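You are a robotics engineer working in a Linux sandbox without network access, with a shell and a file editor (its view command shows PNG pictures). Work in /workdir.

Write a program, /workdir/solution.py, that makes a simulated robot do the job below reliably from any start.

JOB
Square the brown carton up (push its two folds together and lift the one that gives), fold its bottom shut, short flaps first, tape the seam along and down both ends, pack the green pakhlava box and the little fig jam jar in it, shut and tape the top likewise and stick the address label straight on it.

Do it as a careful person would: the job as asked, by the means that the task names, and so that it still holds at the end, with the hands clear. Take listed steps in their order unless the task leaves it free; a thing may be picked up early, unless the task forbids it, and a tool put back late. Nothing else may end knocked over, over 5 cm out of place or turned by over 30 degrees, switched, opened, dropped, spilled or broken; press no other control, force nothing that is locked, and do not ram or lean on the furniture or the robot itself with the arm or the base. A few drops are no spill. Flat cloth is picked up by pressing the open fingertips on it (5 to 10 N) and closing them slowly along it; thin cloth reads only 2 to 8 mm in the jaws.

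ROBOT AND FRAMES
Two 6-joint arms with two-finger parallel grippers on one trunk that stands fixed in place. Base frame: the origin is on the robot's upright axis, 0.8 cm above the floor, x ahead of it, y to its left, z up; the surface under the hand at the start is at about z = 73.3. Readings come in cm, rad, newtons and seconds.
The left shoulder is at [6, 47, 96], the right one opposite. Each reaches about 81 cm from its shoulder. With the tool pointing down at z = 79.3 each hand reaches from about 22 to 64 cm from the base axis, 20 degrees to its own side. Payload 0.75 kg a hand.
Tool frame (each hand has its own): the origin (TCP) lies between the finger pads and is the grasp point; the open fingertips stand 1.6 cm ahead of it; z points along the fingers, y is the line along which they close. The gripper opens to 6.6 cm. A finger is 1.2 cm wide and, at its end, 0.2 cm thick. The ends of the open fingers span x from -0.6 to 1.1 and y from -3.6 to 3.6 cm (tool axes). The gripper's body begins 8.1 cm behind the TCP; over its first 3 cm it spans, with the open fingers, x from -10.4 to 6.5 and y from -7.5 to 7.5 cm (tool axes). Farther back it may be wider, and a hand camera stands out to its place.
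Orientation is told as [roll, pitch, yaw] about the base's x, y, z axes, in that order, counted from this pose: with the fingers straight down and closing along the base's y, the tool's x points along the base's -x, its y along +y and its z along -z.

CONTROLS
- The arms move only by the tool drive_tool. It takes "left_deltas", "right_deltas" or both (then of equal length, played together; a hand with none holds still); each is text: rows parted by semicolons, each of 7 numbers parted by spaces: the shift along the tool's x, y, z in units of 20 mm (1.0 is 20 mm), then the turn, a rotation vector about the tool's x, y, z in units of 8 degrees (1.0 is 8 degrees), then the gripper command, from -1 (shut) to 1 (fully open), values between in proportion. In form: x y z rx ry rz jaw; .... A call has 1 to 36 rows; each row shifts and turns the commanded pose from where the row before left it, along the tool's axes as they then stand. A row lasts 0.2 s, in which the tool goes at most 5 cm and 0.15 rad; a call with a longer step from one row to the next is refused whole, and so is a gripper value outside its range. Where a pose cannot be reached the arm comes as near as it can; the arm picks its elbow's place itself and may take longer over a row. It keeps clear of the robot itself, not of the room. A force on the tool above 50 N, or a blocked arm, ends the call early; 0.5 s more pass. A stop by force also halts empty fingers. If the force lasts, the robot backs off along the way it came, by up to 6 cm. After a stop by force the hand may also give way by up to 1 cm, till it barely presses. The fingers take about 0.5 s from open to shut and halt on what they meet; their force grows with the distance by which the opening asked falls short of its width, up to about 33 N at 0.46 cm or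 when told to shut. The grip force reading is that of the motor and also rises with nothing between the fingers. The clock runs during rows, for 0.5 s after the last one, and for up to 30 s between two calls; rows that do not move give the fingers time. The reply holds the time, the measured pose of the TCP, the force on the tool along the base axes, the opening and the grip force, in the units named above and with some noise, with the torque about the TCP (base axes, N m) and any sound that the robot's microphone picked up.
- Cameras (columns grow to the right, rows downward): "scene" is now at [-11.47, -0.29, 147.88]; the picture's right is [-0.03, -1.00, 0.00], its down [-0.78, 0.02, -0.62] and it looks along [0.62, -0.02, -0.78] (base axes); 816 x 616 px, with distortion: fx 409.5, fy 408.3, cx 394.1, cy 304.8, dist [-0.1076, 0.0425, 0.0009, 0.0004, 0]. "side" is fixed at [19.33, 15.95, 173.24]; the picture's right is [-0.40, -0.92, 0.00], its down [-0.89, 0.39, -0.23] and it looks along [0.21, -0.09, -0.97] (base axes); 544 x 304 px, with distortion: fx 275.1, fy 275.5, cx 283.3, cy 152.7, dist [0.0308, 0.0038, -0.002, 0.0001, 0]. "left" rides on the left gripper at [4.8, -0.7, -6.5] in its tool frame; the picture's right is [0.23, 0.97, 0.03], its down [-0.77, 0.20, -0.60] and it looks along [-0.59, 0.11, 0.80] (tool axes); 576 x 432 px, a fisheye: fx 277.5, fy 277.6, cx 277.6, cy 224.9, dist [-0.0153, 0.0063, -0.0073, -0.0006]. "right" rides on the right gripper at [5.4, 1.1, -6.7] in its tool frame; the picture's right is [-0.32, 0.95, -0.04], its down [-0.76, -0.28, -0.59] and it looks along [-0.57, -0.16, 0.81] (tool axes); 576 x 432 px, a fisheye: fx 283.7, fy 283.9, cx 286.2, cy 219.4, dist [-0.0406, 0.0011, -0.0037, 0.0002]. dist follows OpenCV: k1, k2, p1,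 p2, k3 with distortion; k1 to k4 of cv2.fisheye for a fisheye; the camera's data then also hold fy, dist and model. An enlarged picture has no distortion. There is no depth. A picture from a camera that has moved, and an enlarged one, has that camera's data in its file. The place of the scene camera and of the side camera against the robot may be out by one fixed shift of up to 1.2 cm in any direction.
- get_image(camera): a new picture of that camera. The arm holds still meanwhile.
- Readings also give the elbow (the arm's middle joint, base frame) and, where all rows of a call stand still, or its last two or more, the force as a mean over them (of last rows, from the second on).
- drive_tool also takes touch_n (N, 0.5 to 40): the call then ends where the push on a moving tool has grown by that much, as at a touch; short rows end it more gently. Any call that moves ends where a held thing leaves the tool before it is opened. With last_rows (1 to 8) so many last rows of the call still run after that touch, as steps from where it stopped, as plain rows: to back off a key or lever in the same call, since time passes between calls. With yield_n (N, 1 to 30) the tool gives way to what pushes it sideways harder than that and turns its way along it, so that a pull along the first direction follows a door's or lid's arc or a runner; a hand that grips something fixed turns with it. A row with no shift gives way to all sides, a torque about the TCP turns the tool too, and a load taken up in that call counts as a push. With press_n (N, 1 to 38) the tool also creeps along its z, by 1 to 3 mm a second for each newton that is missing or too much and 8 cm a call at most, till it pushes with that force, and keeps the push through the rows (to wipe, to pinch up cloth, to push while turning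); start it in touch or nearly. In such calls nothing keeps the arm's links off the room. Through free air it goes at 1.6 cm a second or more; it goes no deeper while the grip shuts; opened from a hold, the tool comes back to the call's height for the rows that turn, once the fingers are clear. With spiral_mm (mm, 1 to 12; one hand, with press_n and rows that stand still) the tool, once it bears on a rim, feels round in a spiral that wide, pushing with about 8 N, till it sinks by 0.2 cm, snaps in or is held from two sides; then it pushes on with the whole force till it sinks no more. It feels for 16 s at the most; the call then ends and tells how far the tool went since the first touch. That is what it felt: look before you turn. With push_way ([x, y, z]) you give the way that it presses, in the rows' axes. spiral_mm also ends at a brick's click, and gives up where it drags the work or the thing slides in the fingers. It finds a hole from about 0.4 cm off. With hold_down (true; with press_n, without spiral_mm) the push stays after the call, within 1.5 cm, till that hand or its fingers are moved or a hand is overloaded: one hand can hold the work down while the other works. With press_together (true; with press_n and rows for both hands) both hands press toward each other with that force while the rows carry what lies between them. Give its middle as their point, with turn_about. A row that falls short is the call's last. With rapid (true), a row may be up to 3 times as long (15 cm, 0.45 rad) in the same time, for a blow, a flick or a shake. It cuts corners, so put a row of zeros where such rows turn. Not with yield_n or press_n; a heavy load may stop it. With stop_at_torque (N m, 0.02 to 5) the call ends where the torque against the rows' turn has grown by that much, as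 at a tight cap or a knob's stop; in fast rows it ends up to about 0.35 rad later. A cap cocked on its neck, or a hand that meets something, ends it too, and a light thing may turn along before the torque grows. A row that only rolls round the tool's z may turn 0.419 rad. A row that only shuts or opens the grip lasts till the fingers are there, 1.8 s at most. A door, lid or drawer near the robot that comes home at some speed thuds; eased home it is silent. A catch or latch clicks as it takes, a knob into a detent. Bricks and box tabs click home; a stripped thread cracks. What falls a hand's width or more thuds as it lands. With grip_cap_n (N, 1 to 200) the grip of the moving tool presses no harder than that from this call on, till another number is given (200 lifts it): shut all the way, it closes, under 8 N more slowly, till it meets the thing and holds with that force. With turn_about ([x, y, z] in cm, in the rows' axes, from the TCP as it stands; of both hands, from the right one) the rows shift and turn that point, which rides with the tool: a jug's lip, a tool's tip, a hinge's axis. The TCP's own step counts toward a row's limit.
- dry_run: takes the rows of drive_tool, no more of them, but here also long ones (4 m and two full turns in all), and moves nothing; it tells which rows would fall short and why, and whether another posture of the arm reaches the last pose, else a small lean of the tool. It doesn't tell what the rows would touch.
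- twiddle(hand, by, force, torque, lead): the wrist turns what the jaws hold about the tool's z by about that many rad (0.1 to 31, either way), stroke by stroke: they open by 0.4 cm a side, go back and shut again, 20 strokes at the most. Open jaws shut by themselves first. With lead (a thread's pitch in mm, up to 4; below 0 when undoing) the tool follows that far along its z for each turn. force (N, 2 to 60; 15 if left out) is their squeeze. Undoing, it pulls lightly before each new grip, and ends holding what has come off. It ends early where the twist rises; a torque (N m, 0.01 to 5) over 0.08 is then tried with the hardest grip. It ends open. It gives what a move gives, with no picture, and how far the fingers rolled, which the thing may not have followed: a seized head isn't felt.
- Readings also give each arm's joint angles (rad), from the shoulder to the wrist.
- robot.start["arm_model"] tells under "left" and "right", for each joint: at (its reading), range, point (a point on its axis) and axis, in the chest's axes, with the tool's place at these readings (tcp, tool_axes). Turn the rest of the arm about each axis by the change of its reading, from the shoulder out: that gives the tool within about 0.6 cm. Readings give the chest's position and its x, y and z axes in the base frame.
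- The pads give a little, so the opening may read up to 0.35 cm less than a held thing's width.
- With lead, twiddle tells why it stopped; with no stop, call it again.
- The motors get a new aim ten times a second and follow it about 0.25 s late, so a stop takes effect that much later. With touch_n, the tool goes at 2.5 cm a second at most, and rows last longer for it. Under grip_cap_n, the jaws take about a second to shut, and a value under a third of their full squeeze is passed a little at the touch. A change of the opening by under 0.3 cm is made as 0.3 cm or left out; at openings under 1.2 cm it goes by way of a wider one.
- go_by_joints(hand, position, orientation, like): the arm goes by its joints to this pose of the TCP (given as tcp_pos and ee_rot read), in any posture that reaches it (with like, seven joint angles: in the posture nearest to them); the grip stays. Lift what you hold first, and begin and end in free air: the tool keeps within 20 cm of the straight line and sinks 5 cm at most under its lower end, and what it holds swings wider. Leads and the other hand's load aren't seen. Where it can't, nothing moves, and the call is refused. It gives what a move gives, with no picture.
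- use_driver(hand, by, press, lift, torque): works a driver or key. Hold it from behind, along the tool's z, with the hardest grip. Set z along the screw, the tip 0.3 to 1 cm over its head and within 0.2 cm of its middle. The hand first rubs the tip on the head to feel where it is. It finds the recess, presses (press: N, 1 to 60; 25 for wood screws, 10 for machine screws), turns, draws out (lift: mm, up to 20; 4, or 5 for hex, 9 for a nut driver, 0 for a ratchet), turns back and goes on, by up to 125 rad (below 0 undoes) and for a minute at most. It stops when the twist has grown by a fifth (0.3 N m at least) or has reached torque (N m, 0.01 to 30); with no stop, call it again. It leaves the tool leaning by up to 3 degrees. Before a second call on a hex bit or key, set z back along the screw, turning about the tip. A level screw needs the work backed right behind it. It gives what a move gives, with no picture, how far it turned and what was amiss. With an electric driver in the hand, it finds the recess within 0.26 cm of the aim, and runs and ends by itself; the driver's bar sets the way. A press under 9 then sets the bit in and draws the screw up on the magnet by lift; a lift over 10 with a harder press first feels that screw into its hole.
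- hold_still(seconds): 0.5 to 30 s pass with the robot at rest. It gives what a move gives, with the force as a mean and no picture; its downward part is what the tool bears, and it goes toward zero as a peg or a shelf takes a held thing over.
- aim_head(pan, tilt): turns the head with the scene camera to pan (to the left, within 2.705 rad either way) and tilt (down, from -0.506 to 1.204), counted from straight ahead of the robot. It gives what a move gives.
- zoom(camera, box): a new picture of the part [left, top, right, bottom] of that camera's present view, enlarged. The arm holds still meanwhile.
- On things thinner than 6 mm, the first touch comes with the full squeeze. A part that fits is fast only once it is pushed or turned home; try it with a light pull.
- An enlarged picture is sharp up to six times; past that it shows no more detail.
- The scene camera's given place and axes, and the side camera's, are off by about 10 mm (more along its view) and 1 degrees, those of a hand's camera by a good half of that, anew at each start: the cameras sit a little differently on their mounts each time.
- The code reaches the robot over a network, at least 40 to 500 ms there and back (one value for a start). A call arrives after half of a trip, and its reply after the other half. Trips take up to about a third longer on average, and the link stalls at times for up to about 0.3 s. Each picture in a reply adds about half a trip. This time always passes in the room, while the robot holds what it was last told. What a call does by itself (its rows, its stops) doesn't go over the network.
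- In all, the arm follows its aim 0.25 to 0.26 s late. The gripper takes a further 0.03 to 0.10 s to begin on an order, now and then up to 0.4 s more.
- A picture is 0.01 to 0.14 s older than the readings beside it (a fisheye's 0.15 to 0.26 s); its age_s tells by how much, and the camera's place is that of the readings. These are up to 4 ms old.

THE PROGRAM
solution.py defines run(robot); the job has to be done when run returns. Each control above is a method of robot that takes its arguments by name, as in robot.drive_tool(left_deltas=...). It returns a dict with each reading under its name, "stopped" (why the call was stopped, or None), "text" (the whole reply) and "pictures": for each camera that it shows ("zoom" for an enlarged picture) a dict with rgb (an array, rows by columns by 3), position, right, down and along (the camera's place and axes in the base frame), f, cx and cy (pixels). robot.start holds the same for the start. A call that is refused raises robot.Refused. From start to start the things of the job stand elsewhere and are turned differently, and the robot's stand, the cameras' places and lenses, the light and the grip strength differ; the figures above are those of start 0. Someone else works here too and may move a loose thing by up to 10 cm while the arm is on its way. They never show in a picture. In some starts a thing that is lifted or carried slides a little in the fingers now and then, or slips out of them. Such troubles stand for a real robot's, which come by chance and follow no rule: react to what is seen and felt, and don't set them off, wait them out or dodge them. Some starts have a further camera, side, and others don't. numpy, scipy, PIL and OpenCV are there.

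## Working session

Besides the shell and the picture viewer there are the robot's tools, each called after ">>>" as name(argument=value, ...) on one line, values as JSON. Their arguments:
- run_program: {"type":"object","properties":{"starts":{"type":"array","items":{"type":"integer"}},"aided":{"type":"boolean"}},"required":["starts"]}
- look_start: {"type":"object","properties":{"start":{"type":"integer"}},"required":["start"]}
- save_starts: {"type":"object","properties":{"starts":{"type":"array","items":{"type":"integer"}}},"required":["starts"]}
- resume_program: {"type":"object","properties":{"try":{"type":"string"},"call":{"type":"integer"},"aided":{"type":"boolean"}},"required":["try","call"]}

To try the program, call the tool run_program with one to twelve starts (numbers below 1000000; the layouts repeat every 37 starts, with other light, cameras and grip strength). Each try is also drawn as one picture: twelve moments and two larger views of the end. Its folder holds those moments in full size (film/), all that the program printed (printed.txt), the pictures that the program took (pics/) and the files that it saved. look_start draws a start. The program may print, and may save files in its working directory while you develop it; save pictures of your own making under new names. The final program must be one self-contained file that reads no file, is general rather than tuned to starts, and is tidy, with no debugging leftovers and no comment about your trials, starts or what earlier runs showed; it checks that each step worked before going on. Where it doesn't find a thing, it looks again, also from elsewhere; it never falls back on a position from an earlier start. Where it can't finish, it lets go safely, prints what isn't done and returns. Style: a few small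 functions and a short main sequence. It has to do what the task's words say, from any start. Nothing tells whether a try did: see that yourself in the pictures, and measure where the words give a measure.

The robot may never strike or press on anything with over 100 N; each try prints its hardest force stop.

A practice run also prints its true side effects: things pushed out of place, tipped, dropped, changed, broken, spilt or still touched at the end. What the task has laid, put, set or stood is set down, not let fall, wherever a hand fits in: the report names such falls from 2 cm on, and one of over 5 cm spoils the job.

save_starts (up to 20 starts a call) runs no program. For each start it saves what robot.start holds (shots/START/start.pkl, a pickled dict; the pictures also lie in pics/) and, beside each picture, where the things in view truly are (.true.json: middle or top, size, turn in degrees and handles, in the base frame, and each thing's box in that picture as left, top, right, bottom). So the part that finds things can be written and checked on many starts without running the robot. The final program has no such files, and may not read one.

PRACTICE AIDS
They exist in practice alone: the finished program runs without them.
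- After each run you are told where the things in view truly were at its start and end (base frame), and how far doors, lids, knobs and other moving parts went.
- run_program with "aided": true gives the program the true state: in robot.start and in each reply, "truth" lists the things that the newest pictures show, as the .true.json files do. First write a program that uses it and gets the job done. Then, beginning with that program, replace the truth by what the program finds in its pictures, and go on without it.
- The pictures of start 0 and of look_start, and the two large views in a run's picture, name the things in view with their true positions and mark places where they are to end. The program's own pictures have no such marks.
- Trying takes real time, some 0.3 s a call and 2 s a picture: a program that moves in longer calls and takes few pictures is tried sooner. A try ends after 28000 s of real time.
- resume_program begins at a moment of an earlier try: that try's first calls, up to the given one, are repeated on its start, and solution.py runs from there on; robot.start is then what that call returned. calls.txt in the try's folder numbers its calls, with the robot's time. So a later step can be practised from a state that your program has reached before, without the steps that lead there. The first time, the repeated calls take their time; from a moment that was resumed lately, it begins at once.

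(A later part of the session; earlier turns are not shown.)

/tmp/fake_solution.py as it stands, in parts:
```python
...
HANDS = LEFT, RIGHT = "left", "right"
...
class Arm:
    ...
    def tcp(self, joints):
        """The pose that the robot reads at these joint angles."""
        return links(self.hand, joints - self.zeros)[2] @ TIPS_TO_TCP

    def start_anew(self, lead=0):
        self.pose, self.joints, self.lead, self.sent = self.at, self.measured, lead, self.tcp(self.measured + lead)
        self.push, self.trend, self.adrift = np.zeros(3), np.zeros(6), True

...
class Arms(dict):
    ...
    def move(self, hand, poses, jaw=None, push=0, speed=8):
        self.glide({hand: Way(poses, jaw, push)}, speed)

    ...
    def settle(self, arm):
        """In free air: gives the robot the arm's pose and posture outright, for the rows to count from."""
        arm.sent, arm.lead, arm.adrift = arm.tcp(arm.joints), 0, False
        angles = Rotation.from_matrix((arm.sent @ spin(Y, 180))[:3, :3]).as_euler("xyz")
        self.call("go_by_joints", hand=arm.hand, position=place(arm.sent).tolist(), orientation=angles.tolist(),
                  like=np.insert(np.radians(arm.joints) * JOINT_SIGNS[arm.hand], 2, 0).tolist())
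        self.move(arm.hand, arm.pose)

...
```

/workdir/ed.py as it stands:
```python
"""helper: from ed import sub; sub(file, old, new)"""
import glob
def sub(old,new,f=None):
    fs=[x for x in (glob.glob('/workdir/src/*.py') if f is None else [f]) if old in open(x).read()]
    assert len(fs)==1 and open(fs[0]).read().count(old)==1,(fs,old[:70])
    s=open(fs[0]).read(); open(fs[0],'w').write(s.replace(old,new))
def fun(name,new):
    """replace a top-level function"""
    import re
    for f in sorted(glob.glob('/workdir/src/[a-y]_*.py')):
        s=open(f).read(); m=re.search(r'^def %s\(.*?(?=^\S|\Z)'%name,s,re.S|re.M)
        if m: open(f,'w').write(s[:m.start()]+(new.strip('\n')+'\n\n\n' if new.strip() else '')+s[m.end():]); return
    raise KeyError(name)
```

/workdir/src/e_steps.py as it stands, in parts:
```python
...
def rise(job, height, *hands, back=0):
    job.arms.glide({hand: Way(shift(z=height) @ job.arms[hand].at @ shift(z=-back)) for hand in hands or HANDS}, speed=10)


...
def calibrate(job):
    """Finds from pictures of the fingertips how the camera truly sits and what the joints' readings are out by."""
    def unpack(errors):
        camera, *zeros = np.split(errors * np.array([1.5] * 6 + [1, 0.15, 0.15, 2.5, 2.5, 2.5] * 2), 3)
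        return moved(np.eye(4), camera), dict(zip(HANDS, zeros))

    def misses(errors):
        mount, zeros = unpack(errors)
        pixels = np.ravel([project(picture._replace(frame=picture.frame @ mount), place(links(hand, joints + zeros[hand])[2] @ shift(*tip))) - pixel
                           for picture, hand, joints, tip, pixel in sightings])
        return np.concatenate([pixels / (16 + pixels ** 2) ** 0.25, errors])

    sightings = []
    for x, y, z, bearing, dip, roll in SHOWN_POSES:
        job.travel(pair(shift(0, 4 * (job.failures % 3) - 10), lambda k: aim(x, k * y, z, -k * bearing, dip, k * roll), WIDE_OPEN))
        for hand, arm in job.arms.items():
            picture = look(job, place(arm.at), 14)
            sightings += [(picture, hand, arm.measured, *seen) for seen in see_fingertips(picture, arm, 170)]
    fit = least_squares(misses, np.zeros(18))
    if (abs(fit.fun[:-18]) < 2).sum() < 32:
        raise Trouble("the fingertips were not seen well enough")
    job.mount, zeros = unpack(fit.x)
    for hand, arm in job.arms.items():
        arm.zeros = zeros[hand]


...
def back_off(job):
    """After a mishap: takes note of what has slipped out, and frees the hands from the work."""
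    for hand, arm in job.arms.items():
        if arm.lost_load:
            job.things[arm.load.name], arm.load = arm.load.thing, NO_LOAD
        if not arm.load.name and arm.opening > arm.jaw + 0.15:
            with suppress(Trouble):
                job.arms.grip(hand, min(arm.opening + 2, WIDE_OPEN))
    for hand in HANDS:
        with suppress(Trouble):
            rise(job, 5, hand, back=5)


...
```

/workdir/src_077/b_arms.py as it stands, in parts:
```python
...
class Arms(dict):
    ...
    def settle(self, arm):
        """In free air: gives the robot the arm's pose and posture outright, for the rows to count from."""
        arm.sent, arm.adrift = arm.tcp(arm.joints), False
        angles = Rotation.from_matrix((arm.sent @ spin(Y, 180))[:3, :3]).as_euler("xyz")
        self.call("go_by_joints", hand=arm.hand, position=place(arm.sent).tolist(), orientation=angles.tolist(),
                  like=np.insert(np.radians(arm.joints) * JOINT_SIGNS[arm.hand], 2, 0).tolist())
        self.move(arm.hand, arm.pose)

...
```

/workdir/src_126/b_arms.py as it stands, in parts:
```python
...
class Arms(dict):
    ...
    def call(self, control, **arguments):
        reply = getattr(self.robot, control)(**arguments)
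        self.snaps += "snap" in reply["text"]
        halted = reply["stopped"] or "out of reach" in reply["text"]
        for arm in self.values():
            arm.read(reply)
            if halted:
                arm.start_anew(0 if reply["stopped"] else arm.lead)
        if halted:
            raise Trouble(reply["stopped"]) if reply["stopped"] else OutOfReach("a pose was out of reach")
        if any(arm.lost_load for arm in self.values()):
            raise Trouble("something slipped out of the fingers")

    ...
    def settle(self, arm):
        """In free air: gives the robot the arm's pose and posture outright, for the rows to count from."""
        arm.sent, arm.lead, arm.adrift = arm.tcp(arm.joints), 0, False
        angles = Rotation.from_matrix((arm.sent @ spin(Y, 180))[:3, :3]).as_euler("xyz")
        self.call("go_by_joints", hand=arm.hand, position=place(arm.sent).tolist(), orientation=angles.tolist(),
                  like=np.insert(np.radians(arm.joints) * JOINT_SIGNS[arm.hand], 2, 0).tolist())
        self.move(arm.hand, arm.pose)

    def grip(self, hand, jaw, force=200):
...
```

```bash
cd /workdir && cat src/z_dev.py; cat dev/x124.py; cat fks.sh sm.sh lg.sh
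```

```text
# ======================= DEV HOOK =======================
import pickle, traceback, time
np.set_printoptions(precision=1, suppress=True, linewidth=200)
_LOG = open('log.txt', 'w'); _REC = open('rec.pkl', 'wb'); _N = [CALL0, 0.0, '']
NAMES = 'ready survey aside room square t1 bshort bfar bnear blong btape t2 t3 slide spread box jar back tshort tfar tnear tlong ttape label lay press'.split()
def log(*a): print(*a, file=_LOG, flush=True)
def F(v, n=1): return ','.join('%.*f' % (n, x) for x in v)
def FF(T): return F(place(T)) + '/%.0f' % yaw_of(T)
class Spy:
    def __init__(s, r): s.r = r; s.start = r.start; s.Refused = r.Refused; s.truth = {}
    def __getattr__(s, name):
        def f(**k):
            r = getattr(s.r, name)(**k); _N[0] += 1; _N[1] = r.get('clock', _N[1]); s.last = r
            if r.get('pictures') and name == 'zoom': s.truth = {t['name']: t for t in r.get('truth', [])}; s.pic = r['pictures']['zoom']; s.cam = k['camera']
            return r
        return f
_call = Arms.call
def call(self, control, **k):
    try: _call(self, control, **k)
    finally:
        r = self.robot.last
        who = [f for f in traceback.extract_stack() if f.name not in ('call', 'spy', 'play', 'glide', 'move', 'run', '<lambda>', 'wait', 'attempt', 'sweep')][-1]
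        hs = [h for h in HANDS if h + '_deltas' in k or k.get('hand') == h]
        extra = [l for l in r['text'].split('\n') if not l.startswith(('clock', 'left_', 'right_', 'left joints', 'right joints', 'chest', 'head', 'stops so'))]
        log('  .', _N[0], '%s:%d' % (who.name, who.lineno), *['%s e=%s r%.0f F=%s w%.1f' % (h[0], F(place(self[h].at - self[h].pose)), norm(difference(self[h].at, self[h].pose)[3:]), F(r.get(h + '_ft_force', []), 0), self[h].opening) for h in hs], *([] if FAKE else extra))
        a = self[RIGHT]
        if who.name == 'roll': log('    roller', F(place(inv(JOB.rim) @ a.at @ a.nose)), 'q', F(a.measured, 0))
        if who.name == 'open_to': log('    chord', '%.2f' % norm(place(a.at @ shift(y=-a.opening / 2) - self[LEFT].at @ shift(-0.5))))
        if _N[2] in OPT.get('trace', '').split(','):
            look_at(JOB, CARTON); record(JOB, 'trace')
            if CARTON in JOB.robot.truth: log('     ', _N[0], FF(inv(JOB.carton) @ true_carton(JOB)), true_text(JOB))
Arms.call = call
def true_carton(job):
    T = job.robot.truth; c = T.get(CARTON)
    if not c: return None
    st = job.stance; yaw = c['yaw'] if st == 1 else wrap(c['yaw'] + 70, 180) - 70
    th = [t['now'] for n, t in T.items() if n.endswith(('left wall', 'right wall'))] + [180 - t['now'] for n, t in T.items() if n.endswith('back wall')] + [88]
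    return spot(*c['centre'][:2], job.table, yaw) @ shift(7.5 * cos(th[0]), {2: 7.7, 4: -7.7}.get(st, 0))
def true_text(job):
    T = job.robot.truth; c = T.get(CARTON)
    if not c: return ''
    dz = c['centre'][2] - job.table - [.2, .2, 12.7, 15.6, 5.3][job.stance]; dt = c.get('tilt', 0) - [0, 0, 90, 180, 90][job.stance]
    return ('dz%.1f tilt %s ' % (dz, dt) if abs(dz) > .55 or abs(dt) > 1 else '') + ' '.join(sorted(''.join(w[0] for w in n.split()[2:4])[::-1] + '=%d' % t['now'] for n, t in T.items() if abs(t.get('now', 0)) > 2.5 and 'back wall' not in n))
def record(job, kind, **extra):
    if FAKE: return
    cv2.imwrite('v%03d.jpg' % _N[0], np.ascontiguousarray(job.robot.pic['rgb'][..., ::-1]), [cv2.IMWRITE_JPEG_QUALITY, 96, cv2.IMWRITE_JPEG_SAMPLING_FACTOR, cv2.IMWRITE_JPEG_SAMPLING_FACTOR_444])
    pickle.dump(dict(n=_N[0], kind=kind, cam=job.robot.cam, step=_N[2], pic={k: v for k, v in job.robot.pic.items() if k != 'rgb'}, truth=job.robot.truth, state=snapshot(job), **extra), _REC); _REC.flush()
def plain(v):
    if isinstance(v, Block): return ('B', v.frame, v.size)
    if isinstance(v, Load): return ('L', [plain(x) for x in v])
    if isinstance(v, dict): return {k: plain(x) for k, x in v.items() if k != 'rgb'}
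    if isinstance(v, list): return [plain(x) for x in v]
    return v
def rich(v):
    if isinstance(v, tuple) and len(v) == 2 and isinstance(v[0], str): return Load(*rich(v[1]))
    if isinstance(v, tuple) and len(v) == 3 and isinstance(v[0], str): return Block(*v[1:])
    if isinstance(v, dict): return {k: rich(x) for k, x in v.items()}
    if isinstance(v, list): return [rich(x) for x in v]
    return v
def snapshot(job): return plain(dict(job={k: v for k, v in vars(job).items() if k not in ('robot', 'arms')}, arms={h: vars(a) for h, a in job.arms.items()}))
def wrapped(name, after):
    inner = globals()[name]
    def f(*a):
        out = inner(*a)
        try: after(out, *a)
        except Exception as e: log('hook error', name, repr(e))
        return out
    globals()[name] = f
def _located(out, job, picture, model):
    q, f, v = out; record(job, model.name, frame=picture.frame, grey=picture.grey, result=out); t = job.robot.truth.get(model.name)
    T = None if not t else true_carton(job) if model.name == CARTON else spot(*t['centre'], t['yaw'])
    log(' ', _N[0], 'SEE', model.name.split()[-1], job.robot.cam[0], 'q%.2f' % q, FF(f), 'd', FF(inv(model.frame) @ f), 'v', F(v[:1] if model.name == CARTON else v * 100, 0), *(['err', F(place(f - T)[:2]) + '/%.1f' % wrap(yaw_of(f) - yaw_of(T), 180), true_text(job) if model.name == CARTON else ''] if t else []))
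wrapped('locate', _located)
def _gun(out, job, *_):
    a = job.arms[RIGHT]; record(job, 'held ' + GUN); t = job.robot.truth.get(GUN); log('  gun: grip', F(place(a.load.grip)), 'dip %.0f' % atan(-a.load.grip[2, 2], a.load.grip[0, 2]), 'true', t and F(carried(inv(a.at @ inv(a.load.grip)), [t['centre']])[0] - (0, 0, 2.9)))
wrapped('find_gun_in_hand', _gun)
def _tape(out, picture, xs, zs):
    c = [np.log(np.median(colours_at(picture, xs, y + np.linspace(-0.8, 0.8, 9), zs), 0) + 4) for y in (-4.8, 0, 4.8)]; d = c[1] - (c[0] + c[2]) / 2
    if np.size(xs) == 1 and zs[1] > -2: record(JOB, 'tape', frame=JOB.rim @ picture.frame)
    if not out or abs(np.mean(xs)) > 9: log('  TAPE %.0f' % np.mean(xs), '%.2f' % (d @ (2, -1, 0)), F(d * 100, 0), out)
wrapped('shows_tape', _tape)
def _packed(out, job, name): record(job, 'packed ' + name); log('  PACKED', out)
wrapped('is_packed', _packed)
wrapped('feeder_is_bare', lambda out, job: (record(job, 'bare'), log('  BARE', _N[0], out)))
wrapped('calibrate', lambda out, job: log('CAL cam', F(difference(job.mount, np.eye(4)), 2), *[F(a.zeros, 2) for a in job.arms.values()]))
wrapped('choose_spots', lambda out, job: log('  work', FF(job.work_spot), 'pack', FF(job.pack_spot), 'edge', FF(job.edge), 'table %.2f' % job.table, *[F(job.things[n].size) for n in (BOX, JAR)]))
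wrapped('roomiest', lambda i, *rooms: log('  rooms', traceback.extract_stack()[-3].name, i, F(np.array(rooms)[:, i])))
wrapped('best_fit', lambda out, signs, shape, spans: spans == [4, 4, 30] and log('  LABEL', F(out), '%.2f' % np.average(signs, weights=shape(*out))))
_back = back_off
def back_off(job):
    import sys
    log('RETRY', sys.exc_info()[1]); _back(job)
if FAKE:
    def find(job, name, leeway=0):
        look_at(job, name)
        if name == CARTON:
            return job.carton
        if _N[2] == 'survey':
            t = job.robot.truth[name]; job.things[name] = Block(spot(*t['centre'][:2], job.table + 7.5 * (name == LABEL), t['yaw']), np.array(t['size']) * ((.83, .83, 1) if name == JAR else 1))
        return job.things[name].frame
    def find_table(job): look(job, (45, 0, 74), 9); job.table = job.robot.truth[CARTON]['foot_top_z'][0]; job.edge = spot(np.clip(place(true_carton(job))[0] - 13, 21, 31.5), -5, job.table, 0)
    def find_flat_carton(job): look(job, (45, 0, 74), 9); job.carton = spot(*job.robot.truth[CARTON]['centre'][:2], job.table, job.robot.truth[CARTON]['yaw']) @ shift(7.5)
    def find_wall(job): return Block(shift(0, job.robot.truth[GUN]['centre'][1] - 41, 74), (200, 20, 100))
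    def see_fingertips(picture, arm, reach): return [(t, project(picture, place(arm.at @ shift(*t)))) for t in np.array([(0, 3, 0), (0, -3, 0)])]
    def touch_down(job, hand, pose, height): job.arms.move(hand, pose)
    def find_gun_in_hand(job, *_): job.arms[RIGHT].load = job.arms[RIGHT].load._replace(grip=aim(-2.9, -1.75, 1, 0, 41, 180))
    def confirm_flaps(job, which, angle): job.upper_flaps[which] = angle
    def find_fallen_gun(job): return ON_PLATE, None
    def roller_beside_seam(job): return 0
    def is_packed(job, name): job.park(); return True
    def is_spread(job): job.park(); return True
    find_stance = check_label = shows_tape = feeder_is_bare = lambda *a: True
def run(robot):
    global JOB
    spy = Spy(robot)
    if RESUME: spy.start = spy.hold_still(seconds=0.5)
    JOB = job = Job(spy); first = 0
    if RESUME:
        s = rich(pickle.loads(RESUME)); vars(job).update(s['job']); first = NAMES.index(FROM)
        if 'gun_home' in s['job'] and job.gun_home: job.gun_places = [job.gun_home.frame]
        job.lens['rgb'] = np.zeros((616, 816, 3), np.uint8)
        for h in HANDS: vars(job.arms[h]).update(s['arms'][h]); job.arms[h].read(spy.start)
    try:
        for name, (_, *step) in list(zip(NAMES, STEPS, strict=True))[first:]:
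            _N[2] = name; log('STEP', name, _N[0], 't=%.0f' % _N[1]); pickle.dump((_N[0], snapshot(job)), open('at_%s.pkl' % name, 'wb'))
            if name == UNTIL: break
            attempt(job, *step)
        log('DONE', _N[0], 't=%.0f' % _N[1])
    except Exception as e:
        log('FAILED', _N[2], repr(e), [(f.name, f.lineno) for f in traceback.extract_tb(e.__traceback__)[1:]])
        if isinstance(e, Trouble): give_up(job)
    if not FAKE and job.carton is not None:
        look_at(job, CARTON); record(job, 'end')

_mv = Arms.move
def move(self, hand, poses, *a, **k):
    import sys
    if sys._getframe(1).f_code.co_name != 'turn_gun_over': return _mv(self, hand, poses, *a, **k)
    for p in poses:
        _mv(self, hand, p, *a, **k); look(JOB, place(self[RIGHT].at) - (0, 0, 8), 30); record(JOB, 'peek'); t = JOB.robot.truth.get(GUN); log('     gun', t and (t['centre'], t['yaw'], t.get('tilt')))
Arms.move = move
def probe(job):
    right_gun(job); lay_gun(job, job.gun_places[0])
STEPS[NAMES.index('btape')] = ('', probe)
#!/bin/bash
/workdir/fk.sh "$@" | sed -E 's/ready.r.q4=0|lay.both.gap=-2.[0-9]|spread.r.q3=0|back.l.q3=0| edge [^|]*| pack [^ ]*|work //g; s/\.0//g; s/DONE [0-9]+ t=[0-9]+/OK/; s/ +/ /g; s/.*#//' | cut -c1-200
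#!/bin/bash
cd /workdir; python3 dev/sm.py "$@"
#!/bin/bash
# lg.sh RUN [fromstep] : short log of every start ; lg.sh RUN_startN from to : with the moves
cd /workdir
short() { sed -E 's/,7[345]\.[0-9]\//\//g; s/,-?0.0\//\//; s/(wl=[0-9]+) wr=[0-9]+/\1/; s/ bb=90 bf=90( bl=(89|90))?( br=(89|90))?//' | cut -c1-${W:-200}; }
if [ -n "$3" ]; then sed -n "/STEP $2 /,/STEP $3 /p" runs/$1*/log.txt | grep -v '^  END\| d -\?0.0,-\?0.0,-\?0.0/-\?0 ' | short; else
for d in runs/$1*; do echo "== $d"; sed -n "/STEP ${2:-square} /,\$p" $d/log.txt | grep -v '^  \. \|rooms\| d -\?0.0,-\?0.0,-\?0.0/-\?0 \|^   th \|^floor\|^  END' | short | sed -E 's/ CARTON / /; s/^STEP ([a-z0-9]+) .*/@\1/' | tr '\n' ';' | sed 's/@/\n/g; s/;  */; /g'; echo; done; fi
```

```bash
cd /workdir && grep -n -E "^  \. (17[89]|18[0-9]|19[0-2]) |RETRY" runs/128_start26*/log.txt | cut -c1-260; echo; grep -n -E "^  \. (42[5-9]|43[0-9]|44[0-2]) |RETRY" runs/128_start31*/log.txt | cut -c1-300
```

```text
186:  . 179 travel:404 l e=-0.0,-0.0,0.1 r0 F=-0,-1,4 w6.6 r e=0.1,0.3,0.3 r2 F=3,1,-4 w2.2
189:  . 182 travel:404 l e=-0.0,-0.0,0.1 r0 F=0,-2,5 w6.6 r e=0.2,0.1,0.2 r1 F=3,1,-5 w2.2
191:  . 184 travel:404 l e=-0.0,-0.0,0.1 r0 F=0,-2,5 w6.6 r e=0.0,0.3,0.3 r1 F=1,3,-4 w2.2
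192:  . 184 settle:426 r e=0.0,0.3,0.3 r1 F=1,3,-4 w2.2
193:RETRY it found no way there; nothing moved
194:  . 185 rise:1071 l e=0.0,0.0,0.0 r0 F=1,1,-5 w6.6
195:  . 186 rise:1071 r e=-0.5,-0.0,3.0 r4 F=2,1,-8 w2.2
197:  . 188 travel:404 l e=-0.1,0.0,-0.1 r0 F=-1,3,0 w6.6 r e=-0.3,0.2,2.8 r3 F=1,-1,-1 w2.2
198:  . 189 settle:426 r e=-0.2,0.3,-0.8 r1 F=0,0,-1 w2.2
199:  . 190 settle:428 r e=-0.1,0.0,-0.9 r1 F=-2,-1,-2 w2.2
241:RETRY the tape does not run down both ends
357:RETRY stopped in row 16 (left hand): the held thing left the tool; the commanded pose is now the measured one
362:RETRY something slipped out of the fingers

89:RETRY stopped in row 14 (left hand): the force on the tool passed its limit at 69 N (the readings are from after the stop); the commanded pose is now the measured one
445:RETRY a pose was out of reach
474:  . 426 roll:1507 l e=0.4,0.4,-0.4 r2 F=-7,8,20 w5.3 r e=1.1,-0.8,-0.1 r2 F=-1,19,-11 w2.2 heard: rip, rip
476:  . 427 roll:1507 l e=0.4,0.4,-0.4 r2 F=-3,6,21 w5.3 r e=0.9,-0.8,0.3 r2 F=-5,1,3 w2.2 heard: rip
478:  . 428 roll:1507 l e=0.4,0.4,-0.4 r2 F=-2,4,20 w5.3 r e=0.4,-0.6,0.2 r2 F=-2,14,-9 w2.2 heard: rip, rip
480:  . 429 roll:1507 l e=0.4,0.4,-0.4 r2 F=-1,3,20 w5.3 r e=0.4,-0.6,0.4 r2 F=-2,16,-7 w2.2 heard: snap
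482:  . 430 roll:1507 l e=0.4,0.3,-0.3 r2 F=-6,8,21 w5.3 r e=-0.1,-0.0,0.0 r1 F=4,10,-4 w2.2
484:  . 431 lay_tape:1539 l e=-0.1,0.2,0.0 r0 F=8,-6,-4 w5.0
485:  . 432 travel:404 r e=0.0,0.0,0.0 r0 F=3,0,-4 w2.2 right hand out of reach, approached as far as the arm can: row 7 (row 7: joint 6 at its end (1 is at the shoulder); short by 1.3 cm and 0.052 rad)
486:  . 432 settle:426 r e=0.5,1.4,-2.8 r7 F=3,0,-4 w2.2 right hand out of reach, approached as far as the arm can: row 7 (row 7: joint 6 at its end (1 is at the shoulder); short by 1.3 cm and 0.052 rad)
487:RETRY it found no way there; nothing moved
488:  . 433 rise:1071 l e=-0.1,-0.1,-0.1 r0 F=1,-0,-5 w5.0
489:  . 434 rise:1071 r e=-0.0,0.9,0.5 r6 F=-2,-7,-9 w2.2
490:  . 435 travel:404 r e=0.0,0.0,0.0 r0 F=2,1,-1 w2.2 right hand out of reach, approached as far as the arm can: row 5 (row 5: joint 6 at its end (1 is at the shoulder); short by 0.7 cm and 0.052 rad)
491:  . 435 settle:426 r e=-1.0,2.3,1.9 r13 F=2,1,-1 w2.2 right hand out of reach, approached as far as the arm can: row 5 (row 5: joint 6 at its end (1 is at the shoulder); short by 0.7 cm and 0.052 rad)
492:RETRY it found no way there; nothing moved
493:  . 436 rise:1071 l e=0.2,0.1,-0.1 r0 F=1,-1,-5 w5.0
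494:  . 437 rise:1071 r e=-1.2,1.1,2.3 r13 F=1,1,-8 w2.2
495:  . 438 travel:404 r e=0.0,0.0,0.0 r0 F=1,0,-1 w2.2 right hand out of reach, approached as far as the arm can: row 10 (row 10: the arm can't take that pose from this posture; short by 0.7 cm and 0.035 rad)
496:  . 438 settle:426 r e=-0.3,2.1,3.4 r14 F=1,0,-1 w2.2 right hand out of reach, approached as far as the arm can: row 10 (row 10: the arm can't take that pose from this posture; short by 0.7 cm and 0.035 rad)
497:RETRY it found no way there; nothing moved
498:  . 439 rise:1071 l e=-0.1,-0.0,0.0 r0 F=1,-1,-5 w5.0
499:  . 440 rise:1071 r e=0.0,0.0,0.0 r0 F=-2,-1,-3 w2.2 right hand out of reach, approached as far as the arm can: row 1 (row 1: the arm can't take that pose from this posture; short by 3.5 cm and 0.14 rad)
500:  . 441 travel:404 r e=0.3,-1.2,-0.0 r2 F=-8,-4,-4 w2.2
501:  . 442 settle:426 r e=-0.2,-0.1,-0.4 r1 F=0,1,-1 w2.2
```

```bash
cd /workdir && sed -n 436,506p runs/128_start31*/log.txt | cut -c1-210; sed -n 180,193p runs/128_start26*/log.txt | cut -c1-200
```

```text
  . 394 roll:1507 l e=0.0,0.4,0.1 r1 F=-5,5,25 w6.4 r e=-0.3,0.6,-0.1 r2 F=-2,-7,6 w2.2 heard: rip, rip
    roller 3.0,-0.1,1.2 q 54,-1,126,52,-27,-57
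  . 395 lay_tape:1527 l e=0.1,0.6,-0.3 r1 F=-12,17,25 w5.3
  . 397 roll:1507 l e=0.2,0.6,-0.3 r1 F=-8,14,24 w5.3 r e=-0.8,0.5,-0.7 r3 F=0,-8,4 w2.3 heard: rip, rip, rip, rip
    roller -9.0,-0.1,-0.1 q 87,31,94,83,-62,-108
  . 399 roll:1507 l e=0.2,0.4,-0.4 r2 F=-4,5,20 w5.3 r e=0.4,-0.5,-0.1 r2 F=-3,18,-10 w2.2 heard: rip, rip
    roller -12.3,0.3,-1.4 q 92,51,72,85,-73,-126
  . 400 roll:1507 l e=0.0,0.0,0.0 r0 F=-5,5,22 w5.3 r e=0.0,0.0,0.0 r0 F=-5,-9,5 w2.2 right hand out of reach, approached as far as the arm can: row 14 (row 14: the arm would meet the robot's body; short by 0.3
    roller -12.1,0.1,-3.6 q 92,53,72,84,-73,-124
RETRY a pose was out of reach
  . 401 grip:433 l e=-0.0,0.1,-0.3 r1 F=0,1,-2 w6.6
  . 402 rise:1071 l e=-0.6,-0.3,0.0 r2 F=9,-7,-4 w6.6
  . 403 rise:1071 r e=-0.3,0.5,0.0 r1 F=-1,14,-10 w2.2
  404 SEE carton s q1.38 38.2,-11.4,73.8/-56 d 0.3,-0.2,0.0/-1 v 90 err -0.8,0.2/0.3 bb=90 bf=90 bl=89 tb=90 tf=90 tl=90 tr=90 wl=90 wr=90
  . 405 travel:404 r e=0.6,1.4,-0.2 r1 F=10,7,-7 w2.2 heard: snap
  . 406 travel:404 r e=0.6,1.2,0.2 r1 F=9,6,-8 w2.2
  . 407 travel:404 l e=-0.8,-0.1,0.2 r2 F=-2,7,2 w6.6
  . 408 settle:426 r e=-0.1,0.0,-1.8 r3 F=7,3,-5 w2.2
  . 409 settle:428 r e=-0.1,-0.2,-0.5 r1 F=8,4,-7 w2.2
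  . 410 settle:426 l e=-0.4,0.3,-0.9 r1 F=-5,8,0 w6.6
  . 411 settle:428 l e=-0.2,-0.1,-0.2 r0 F=-3,6,1 w6.6
  412 SEE carton s q1.39 38.5,-11.6,73.8/-56 d 0.3,0.1,0.0/0 v 90 err -0.5,0.0/0.3 bb=90 bf=90 bl=89 tb=90 tf=90 tl=90 tr=90 wl=90 wr=90
  gun: grip -3.0,-1.8,1.2 dip 75 true 0.1,0.1,-0.1
  . 414 travel:404 l e=-0.2,-0.1,0.1 r0 F=-4,8,-0 w6.6 r e=-0.1,-0.2,-0.1 r1 F=0,1,1 w2.2
  gun: grip -3.1,-1.8,1.3 dip 74 true -0.1,0.0,-0.1
  . 416 travel:404 l e=-0.2,-0.1,0.2 r0 F=-4,9,0 w6.6 r e=-0.2,-0.3,-0.6 r1 F=-0,-1,-10 w2.2
  . 417 lay_tape:1520 l e=-0.4,0.7,0.1 r2 F=-6,8,26 w6.6
  . 418 roll:1507 l e=-0.3,0.7,0.1 r2 F=-10,16,30 w6.6 r e=0.1,-0.4,-0.1 r0 F=12,-2,-9 w2.2 heard: rip
    roller 13.0,-0.1,-4.2 q 22,4,134,-22,-34,17
  . 419 roll:1507 l e=-0.3,0.7,0.1 r2 F=-12,19,29 w6.6 r e=-0.2,0.6,-0.0 r1 F=4,-4,-13 w2.3 heard: rip
    roller 12.0,0.2,-1.2 q 23,0,131,-26,-28,23
  . 420 roll:1507 l e=-0.2,0.6,0.1 r2 F=-8,9,27 w6.6 r e=-0.5,0.5,-0.1 r4 F=2,-0,12 w2.2 heard: rip, rip
    roller 9.1,-0.3,1.4 q 32,-5,130,-5,-19,4
  . 421 roll:1507 l e=-0.2,0.6,0.1 r2 F=-7,14,28 w6.6 r e=-0.2,0.6,-0.1 r2 F=-3,-6,6 w2.2 heard: rip, rip
    roller 3.3,0.0,1.2 q 53,-2,127,52,-28,-56
  . 422 lay_tape:1527 l e=0.3,0.9,-0.3 r1 F=-11,17,25 w5.3
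  . 424 roll:1507 l e=0.4,0.6,-0.3 r1 F=-7,14,24 w5.3 r e=-0.7,0.6,-0.7 r4 F=1,-9,6 w2.3 heard: rip, rip, rip, rip
    roller -8.8,0.0,-0.2 q 86,31,94,83,-62,-108
  . 426 roll:1507 l e=0.4,0.4,-0.4 r2 F=-7,8,20 w5.3 r e=1.1,-0.8,-0.1 r2 F=-1,19,-11 w2.2 heard: rip, rip
    roller -11.3,0.7,-1.2 q 91,51,72,85,-73,-127
  . 427 roll:1507 l e=0.4,0.4,-0.4 r2 F=-3,6,21 w5.3 r e=0.9,-0.8,0.3 r2 F=-5,1,3 w2.2 heard: rip
    roller -11.2,0.5,-3.4 q 91,53,72,84,-73,-124
  . 428 roll:1507 l e=0.4,0.4,-0.4 r2 F=-2,4,20 w5.3 r e=0.4,-0.6,0.2 r2 F=-2,14,-9 w2.2 heard: rip, rip
    roller -11.2,0.5,-3.5 q 87,36,90,84,-63,-101
  . 429 roll:1507 l e=0.4,0.4,-0.4 r2 F=-1,3,20 w5.3 r e=0.4,-0.6,0.4 r2 F=-2,16,-7 w2.2 heard: snap
    roller -11.0,0.5,-3.3 q 85,30,96,82,-60,-94
  . 430 roll:1507 l e=0.4,0.3,-0.3 r2 F=-6,8,21 w5.3 r e=-0.1,-0.0,0.0 r1 F=4,10,-4 w2.2
    roller 0.0,0.5,7.9 q 63,-3,115,84,-33,-92
  . 431 lay_tape:1539 l e=-0.1,0.2,0.0 r0 F=8,-6,-4 w5.0
  . 432 travel:404 r e=0.0,0.0,0.0 r0 F=3,0,-4 w2.2 right hand out of reach, approached as far as the arm can: row 7 (row 7: joint 6 at its end (1 is at the shoulder); short by 1.3 cm and 0.052 rad)
  . 432 settle:426 r e=0.5,1.4,-2.8 r7 F=3,0,-4 w2.2 right hand out of reach, approached as far as the arm can: row 7 (row 7: joint 6 at its end (1 is at the shoulder); short by 1.3 cm and 0.052 rad)
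RETRY it found no way there; nothing moved
  . 433 rise:1071 l e=-0.1,-0.1,-0.1 r0 F=1,-0,-5 w5.0
  . 434 rise:1071 r e=-0.0,0.9,0.5 r6 F=-2,-7,-9 w2.2
  . 435 travel:404 r e=0.0,0.0,0.0 r0 F=2,1,-1 w2.2 right hand out of reach, approached as far as the arm can: row 5 (row 5: joint 6 at its end (1 is at the shoulder); short by 0.7 cm and 0.052 rad)
  . 435 settle:426 r e=-1.0,2.3,1.9 r13 F=2,1,-1 w2.2 right hand out of reach, approached as far as the arm can: row 5 (row 5: joint 6 at its end (1 is at the shoulder); short by 0.7 cm and 0.052 rad)
RETRY it found no way there; nothing moved
  . 436 rise:1071 l e=0.2,0.1,-0.1 r0 F=1,-1,-5 w5.0
  . 437 rise:1071 r e=-1.2,1.1,2.3 r13 F=1,1,-8 w2.2
  . 438 travel:404 r e=0.0,0.0,0.0 r0 F=1,0,-1 w2.2 right hand out of reach, approached as far as the arm can: row 10 (row 10: the arm can't take that pose from this posture; short by 0.7 cm and 0.035 rad)
  . 438 settle:426 r e=-0.3,2.1,3.4 r14 F=1,0,-1 w2.2 right hand out of reach, approached as far as the arm can: row 10 (row 10: the arm can't take that pose from this posture; short by 0.7 cm and 0.035 rad)
RETRY it found no way there; nothing moved
  . 439 rise:1071 l e=-0.1,-0.0,0.0 r0 F=1,-1,-5 w5.0
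  . 440 rise:1071 r e=0.0,0.0,0.0 r0 F=-2,-1,-3 w2.2 right hand out of reach, approached as far as the arm can: row 1 (row 1: the arm can't take that pose from this posture; short by 3.5 cm and 0.14 rad)
  . 441 travel:404 r e=0.3,-1.2,-0.0 r2 F=-8,-4,-4 w2.2
  . 442 settle:426 r e=-0.2,-0.1,-0.4 r1 F=0,1,-1 w2.2
  . 443 settle:428 r e=-0.1,-0.2,-0.3 r1 F=-7,-4,-4 w2.2
  . 444 set_down:1470 r e=-0.3,-0.2,-0.0 r1 F=-3,-1,3 w2.2
  . 445 grip:433 r e=-0.1,-0.0,-0.1 r0 F=-2,0,1 w5.0
  . 446 rise:1071 r e=-0.2,-0.2,-0.1 r0 F=0,-1,-5 w5.0
  447 SEE gun s q0.58 47.5,-38.5,73.8/-43 d 0.7,-1.0,0.0/-1 v 100,100 err -0.4,-0.8/-1.5 
  . 173 travel:404 r e=-0.1,0.1,0.3 r0 F=7,1,-3 w5.5
  174 SEE gun s q0.82 48.5,-45.8,74.2/-29 d -0.1,0.1,0.0/0 v 100,100 err 0.0,0.1/1.1 
  . 175 grip_gun:1393 r e=-0.1,0.1,0.2 r0 F=-7,-0,3 w5.5
  . 176 grip:433 r e=-0.2,0.0,0.2 r0 F=-4,1,2 w2.2
  . 177 travel:404 r e=-0.0,-0.0,0.0 r1 F=8,2,-10 w2.2
  178 SEE carton s q1.22 38.3,-9.8,74.2/-52 d 0.0,0.0,0.0/0 v 90 err 0.0,-0.1/0.5 bb=49 bf=49 bl=87 br=87 wl=90
  . 179 travel:404 l e=-0.0,-0.0,0.1 r0 F=-0,-1,4 w6.6 r e=0.1,0.3,0.3 r2 F=3,1,-4 w2.2
  180 SEE carton s q1.16 38.3,-9.8,74.2/-52 d 0.0,-0.0,0.0/-0 v 90 err 0.0,-0.1/0.4 bb=49 bf=49 bl=87 br=87 wl=90
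  gun: grip -3.2,-1.8,1.0 dip 73 true 0.2,0.0,-0.4
  . 182 travel:404 l e=-0.0,-0.0,0.1 r0 F=0,-2,5 w6.6 r e=0.2,0.1,0.2 r1 F=3,1,-5 w2.2
  gun: grip -3.6,-1.8,1.3 dip 73 true -0.3,0.0,-0.2
  . 184 travel:404 l e=-0.0,-0.0,0.1 r0 F=0,-2,5 w6.6 r e=0.0,0.3,0.3 r1 F=1,3,-4 w2.2
  . 184 settle:426 r e=0.0,0.3,0.3 r1 F=1,3,-4 w2.2
RETRY it found no way there; nothing moved
```

```bash
cd /workdir && cat > /tmp/e.py <<'EOF'
from ed import *
sub('''        reply = getattr(self.robot, control)(**arguments)
        self.snaps''','''        try:
            reply = getattr(self.robot, control)(**arguments)
        except self.robot.Refused:
            for arm in self.values():
                arm.start_anew(arm.lead)
            raise
        self.snaps''')
sub('''        arm.sent, arm.lead, arm.adrift = arm.tcp(arm.joints), 0, False
''','''        arm.sent, arm.adrift = arm.tcp(arm.joints), False
''')
sub('''2, 0).tolist())
        self.move(arm.hand, arm.pose)''','''2, 0).tolist())
        arm.lead = 0
        self.move(arm.hand, arm.pose)''')
sub('''    for hand in HANDS:
        with suppress(Trouble):
            rise(job, 5, hand, back=5)
''','''    for hand, arm in job.arms.items():
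        with suppress(Trouble, job.robot.Refused):
            rise(job, 5, hand, back=5)
            if arm.adrift:
                job.arms.settle(arm)
''')
EOF
PYTHONPATH=. python3 /tmp/e.py; grep -h "rooms choose_spots" runs/12[2358]_start*/log.txt | uniq | awk '{print $4}' | head -50; grep -h "^  work" runs/12[2358]_start*/log.txt | uniq | awk '{printf "%s ", $2}'
```

```text
3.9,2.0,1.5,2.8,2.6,6.5,3.3,5.2,3.1,1.9,3.6,2.9,5.6,20.8,5.0,3.0,1.6
7.7,4.3,3.8,4.6,4.5,8.2,6.4,7.0,4.5,0.6,3.0,2.6,5.4,14.8,2.4,3.0,3.0
10.3,6.8,2.2,3.4,2.8,6.7,3.3,5.6,2.2,0.7,5.7,1.7,0.5,9.0,5.1,2.3,3.6
4.8,4.3,7.7,3.6,2.3,6.2,10.4,5.9,2.6,0.9,2.2,3.3,2.8,12.9,2.5,4.3,3.2
6.6,4.0,2.1,3.4,2.8,6.7,3.3,5.6,2.3,0.8,4.0,1.9,4.9,16.5,5.0,2.3,3.6
5.3,3.7,2.2,3.5,2.8,6.7,3.3,5.6,2.1,0.6,4.0,1.7,4.7,17.3,5.1,2.3,3.6
7.2,4.1,2.2,3.5,2.8,6.7,3.2,5.6,2.1,0.6,5.1,1.6,0.5,10.4,5.1,2.3,3.6
5.9,6.3,7.3,7.8,2.2,6.2,10.0,10.4,2.8,1.1,0.4,4.5,5.2,18.2,0.9,5.0,0.9
10.4,8.4,5.0,3.9,2.5,6.4,7.9,6.3,3.0,1.1,4.9,3.3,5.7,16.0,3.5,3.7,2.8
8.0,6.3,2.0,3.2,2.7,6.7,3.3,5.5,2.5,1.0,5.2,2.2,1.4,13.6,5.1,2.3,3.6
2.4,1.3,8.3,2.7,4.2,7.7,10.2,4.9,3.9,0.1,-0.1,1.6,4.6,28.3,0.7,4.3,3.1
6.8,3.8,1.9,3.2,2.7,6.7,3.3,5.4,2.6,1.1,4.9,2.3,5.3,23.7,5.1,2.3,3.6
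3.8,1.9,1.5,2.8,2.6,6.5,3.3,5.2,3.1,1.8,3.8,2.9,5.6,20.9,5.2,3.0,1.6
7.8,4.4,3.8,4.6,4.5,8.2,6.4,7.0,4.6,0.6,3.0,2.6,5.3,14.7,2.4,3.0,3.0
7.9,5.8,0.6,3.7,4.7,7.6,1.9,5.9,4.3,0.9,0.9,2.0,4.2,9.2,0.9,2.3,1.8
8.1,6.0,2.0,3.3,2.7,6.7,3.3,5.5,2.5,0.9,3.8,2.0,5.0,11.2,3.7,2.3,3.6
4.8,4.3,7.7,3.6,2.3,6.2,10.4,5.9,2.7,0.8,2.2,3.3,2.8,13.0,2.5,4.3,3.2
11.4,9.0,1.8,3.1,2.7,6.6,3.3,5.4,2.8,1.2,3.3,2.4,5.1,15.7,5.1,2.3,3.6
10.1,7.8,6.9,2.2,2.3,6.2,9.7,4.5,2.9,1.0,3.6,2.4,1.2,6.6,2.8,3.7,4.5
12.4,9.2,1.8,3.0,2.6,6.6,3.3,5.3,2.9,1.3,4.9,2.5,0.5,3.2,5.1,2.3,3.6
6.0,6.4,7.3,7.8,2.2,6.2,10.0,10.4,2.8,1.1,0.4,4.5,5.2,17.9,0.9,5.0,0.9
10.5,8.5,5.0,3.9,2.5,6.4,7.9,6.3,3.0,1.1,4.9,3.3,5.7,15.7,3.5,3.7,2.8
13.1,10.2,2.3,3.5,2.8,6.7,3.2,5.6,2.2,0.5,5.4,1.6,0.5,3.1,5.1,2.3,3.6
2.4,1.3,8.3,2.7,4.2,7.8,10.2,4.9,4.1,0.2,-0.1,1.7,4.7,28.3,0.6,4.3,3.1
6.8,3.8,1.9,3.2,2.7,6.6,3.3,5.4,2.7,1.1,4.9,2.3,5.3,23.6,5.1,2.3,3.6
3.9,1.9,1.5,2.8,2.5,6.1,3.3,5.2,3.1,1.9,3.6,2.9,5.6,20.7,5.0,3.0,1.6
7.7,4.3,3.8,4.6,4.5,8.0,6.4,7.0,4.7,0.6,3.0,2.6,5.4,14.9,2.4,3.0,3.0
10.1,7.9,6.9,2.2,2.3,5.8,9.7,4.5,2.9,1.0,3.6,2.4,1.3,6.7,2.8,3.7,4.5
13.1,10.1,2.3,3.5,2.8,6.3,3.2,5.6,2.2,0.5,5.3,1.6,0.5,3.2,5.1,2.3,3.6
10.4,8.9,5.3,4.1,2.5,6.1,8.1,6.4,2.8,0.5,3.6,3.4,1.7,8.5,3.5,3.7,2.8
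10.2,7.9,6.8,2.2,2.3,5.8,9.7,4.5,2.9,1.0,3.6,2.4,1.3,6.5,2.8,3.7,4.5
12.8,9.3,2.2,3.4,2.8,6.3,3.3,5.6,2.4,0.7,3.4,1.8,1.8,11.0,5.1,2.3,3.6
6.0,5.3,5.2,4.0,2.5,6.0,8.0,6.4,3.0,0.8,4.9,3.3,2.9,15.0,3.5,3.7,2.8
6.7,2.5,2.3,3.5,2.8,6.3,3.2,5.7,2.1,0.5,6.6,1.6,4.6,7.3,5.1,2.3,3.6
3.7,3.1,5.0,3.9,2.5,6.0,7.9,6.3,3.0,1.1,2.8,3.3,5.1,16.5,3.5,3.7,2.8
9.8,6.6,2.2,3.5,2.8,6.3,3.2,5.6,2.2,0.6,6.7,1.6,1.4,11.4,5.1,2.3,3.6
11.6,8.9,1.8,3.1,2.7,6.2,3.3,5.4,2.9,1.2,4.3,2.5,0.5,3.4,5.1,2.3,3.6
8.1,7.6,7.9,3.7,2.3,5.8,10.4,6.1,2.5,0.4,2.0,3.0,2.9,3.3,2.5,4.3,3.2
9.7,6.2,3.9,4.7,4.6,7.8,6.4,7.0,4.4,0.2,2.1,2.7,5.5,14.4,2.4,3.0,3.0
9.5,7.8,6.3,5.6,2.6,6.1,8.9,8.0,2.4,-0.0,3.3,3.9,2.2,3.1,2.0,3.7,3.5
4.3,2.6,3.3,5.7,2.7,6.2,5.6,8.1,3.1,0.8,4.1,3.7,5.4,17.6,3.2,3.0,3.1
43.0,-14.0,75.1/-59 40.0,-14.0,74.4/-56 43.0,-14.0,73.2/-59 38.5,-10.0,74.7/-53 43.0,-14.0,73.4/-59 43.0,-14.0,73.1/-59 43.0,-14.0,73.1/-59 35.5,-12.0,75.0/-56 40.0,-12.0,75.0/-56 43.0,-14.0,73.8/-59 38.5,-10.0,74.0/-50 43.0,-14.0,74.0/-59 43.0,-14.0,75.0/-59 40.0,-14.0,74.4/-56 43.0,-16.0,73.6/-59 43.0,-14.0,73.6/-59 38.5,-10.0,74.6/-53 43.0,-14.0,74.1/-59 40.0,-10.0,74.8/-53 43.0,-14.0,74.3/-59 35.5,-12.0,74.9/-56 40.0,-12.0,74.9/-56 43.0,-14.0,73.0/-59 38.5,-10.0,74.0/-50 43.0,-14.0,74.0/-59 43.0,-14.0,75.1/-59 40.0,-14.0,74.4/-56 40.0,-10.0,74.8/-53 43.0,-14.0,73.0/-59 40.0,-12.0,74.4/-56 40.0,-10.0,74.8/-53 43.0,-14.0,73.3/-59 40.0,-12.0,74.6/-56 43.0,-14.0,73.0/-59 40.0,-12.0,74.9/-56 43.0,-14.0,73.1/-59 43.0,-14.0,74.2/-59 38.5,-10.0,74.2/-53 40.0,-14.0,74.1/-56 38.5,-12.0,73.8/-56 40.0,-14.0,74.6/-59 
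```

```bash
cd /workdir && grep -l "meet the robot" runs/1[0-2][0-9]_start*/log.txt | while read f; do echo $f; grep "meet the robot" $f | cut -c1-60,100-260 | head -3; done; sed -n 72,110p runs/128_start31*/log.txt | cut -c1-220
```

```text
runs/110_start21/log.txt
  . 407 slide_to:1365 l e=0.0,0.0,0.0 r0 F=-2,6,4 w6.6 left  the arm can: row 8 (row 8: the arm would meet the robot's body; short by 0.6 cm and 0.0 rad)
  . 419 slide_to:1365 l e=0.0,0.0,0.0 r0 F=-2,5,3 w6.6 left  the arm can: row 8 (row 8: the arm would meet the robot's body; short by 0.5 cm and 0.0 rad)
  . 431 slide_to:1365 l e=0.0,0.0,0.0 r0 F=-3,6,4 w6.6 left  the arm can: row 8 (row 8: the arm would meet the robot's body; short by 0.5 cm and 0.0 rad)
runs/128_start31/log.txt
  . 400 roll:1507 l e=0.0,0.0,0.0 r0 F=-5,5,22 w5.3 r e=0.0,t of reach, approached as far as the arm can: row 14 (row 14: the arm would meet the robot's body; short by 0.3 cm and 0.0 rad) heard: rip
  79 SEE carton s q1.82 44.0,-10.7,73.8/10 d 0.0,0.0,0.0/0 v 1 err -0.6,-0.1/0.6 
  . 80 turn_flat_carton:1175 r e=-0.1,-0.1,-0.1 r0 F=4,6,-3 w0.0
  . 81 travel:404 r e=0.1,-0.1,-0.0 r0 F=6,0,3 w0.0
  82 SEE carton s q1.77 44.2,-7.1,73.8/-16 d -0.3,0.4,0.0/4 v -0 err -0.6,0.1/-0.3 
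  rooms turn_flat_carton 174 4.6,0.7,10.2,0.1,0.7
  83 SEE carton s q1.78 44.2,-7.1,73.8/-16 d -0.0,-0.0,0.0/0 v -0 err -0.6,0.1/-0.2 
  . 84 travel:404 r e=-0.1,0.4,0.2 r0 F=-12,-4,1 w0.0
  85 SEE carton s q1.77 44.2,-7.1,73.8/-16 d 0.0,0.0,0.0/0 v 2 err -0.6,0.1/-0.1 
  . 86 turn_flat_carton:1175 r e=-0.0,-0.1,-0.1 r0 F=4,3,-5 w0.0
  . 87 turn_flat_carton:1175 r e=-0.1,0.1,-0.1 r0 F=-0,1,-6 w0.0
  . 88 travel:404 r e=0.1,-0.0,0.1 r0 F=5,1,0 w0.0
  89 SEE carton s q1.71 42.0,-3.5,73.8/-59 d 1.5,2.3,0.0/-3 v 1 err -0.7,-0.1/0.4 
  rooms turn_flat_carton 100 1.7,3.1,15.1,1.5,-0.2
  90 SEE carton s q1.73 42.2,-3.4,73.8/-59 d -0.0,0.2,0.0/-0 v 1 err -0.6,-0.0/0.4 
  . 91 travel:404 l e=0.2,0.2,-0.0 r0 F=-0,-0,3 w0.0
  92 SEE carton s q1.73 42.1,-3.5,73.8/-58 d 0.0,-0.0,0.0/0 v 1 err -0.6,-0.0/0.6 
  . 93 turn_flat_carton:1175 l e=0.0,0.0,0.0 r0 F=2,-2,-1 w0.0 stopped in row 14 (left hand): the force on the tool passed its limit at 69 N (the readings are from after the stop); the commanded pose is now the measured 
RETRY stopped in row 14 (left hand): the force on the tool passed its limit at 69 N (the readings are from after the stop); the commanded pose is now the measured one
  . 94 rise:1071 l e=0.2,-0.2,0.2 r1 F=6,-6,-5 w0.0
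  . 95 rise:1071 r e=0.1,-0.1,0.6 r1 F=1,1,-5 w0.0
  96 SEE carton s q1.72 42.0,-3.5,73.8/-59 d -0.0,-0.1,0.0/-0 v 1 err -0.7,-0.1/0.3 
  rooms draw_nearer 95 3.4,3.7,5.0,7.4,5.0,8.8,0.3,11.7,3.6,7.9
  97 SEE carton s q1.74 42.2,-3.4,73.8/-59 d 0.0,0.1,0.0/0 v 0 err -0.6,-0.0/0.5 
  . 98 travel:404 l e=0.2,-0.0,0.3 r1 F=-5,6,2 w0.0 r e=0.5,0.3,1.1 r1 F=-13,-4,0 w3.5
  . 99 settle:426 l e=-0.1,0.3,-0.3 r0 F=-2,3,2 w0.0
  . 100 settle:428 l e=-0.1,0.2,-0.3 r1 F=-3,4,2 w0.0
  . 101 settle:426 r e=-0.2,0.1,-0.3 r1 F=2,1,2 w3.5
  . 102 settle:428 r e=-0.2,0.1,-0.3 r1 F=-10,-5,-0 w3.5
  103 SEE carton s q1.63 42.2,-3.4,73.8/-59 d -0.0,0.0,0.0/-0 v 0 err -0.6,0.0/0.4 
  rooms open_carton 7 2.6,1.8,5.2,6.3
  . 104 touch_down:1127 l e=-0.1,-0.1,-0.0 r1 F=-0,-0,3 w0.0
  . 105 touch_down:1127 l e=-0.1,-0.1,0.1 r0 F=0,-0,4 w0.0
  . 106 touch_down:1127 l e=0.2,-0.1,0.2 r0 F=2,-1,4 w0.0
  . 107 touch_down:1127 l e=0.2,-0.1,0.2 r0 F=-1,3,8 w0.0
  . 108 touch_down:1127 l e=0.2,-0.1,0.5 r0 F=-5,9,17 w0.0
  . 109 touch_down:1127 r e=-0.2,0.1,-0.2 r1 F=-5,-1,4 w3.5
  . 110 touch_down:1127 r e=-0.3,0.1,-0.3 r1 F=-9,-3,3 w3.5
  . 111 touch_down:1127 r e=-0.2,0.1,-0.1 r0 F=-8,-4,3 w3.5
  . 112 touch_down:1127 r e=-0.1,0.1,-0.0 r0 F=-15,-6,5 w3.5
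```

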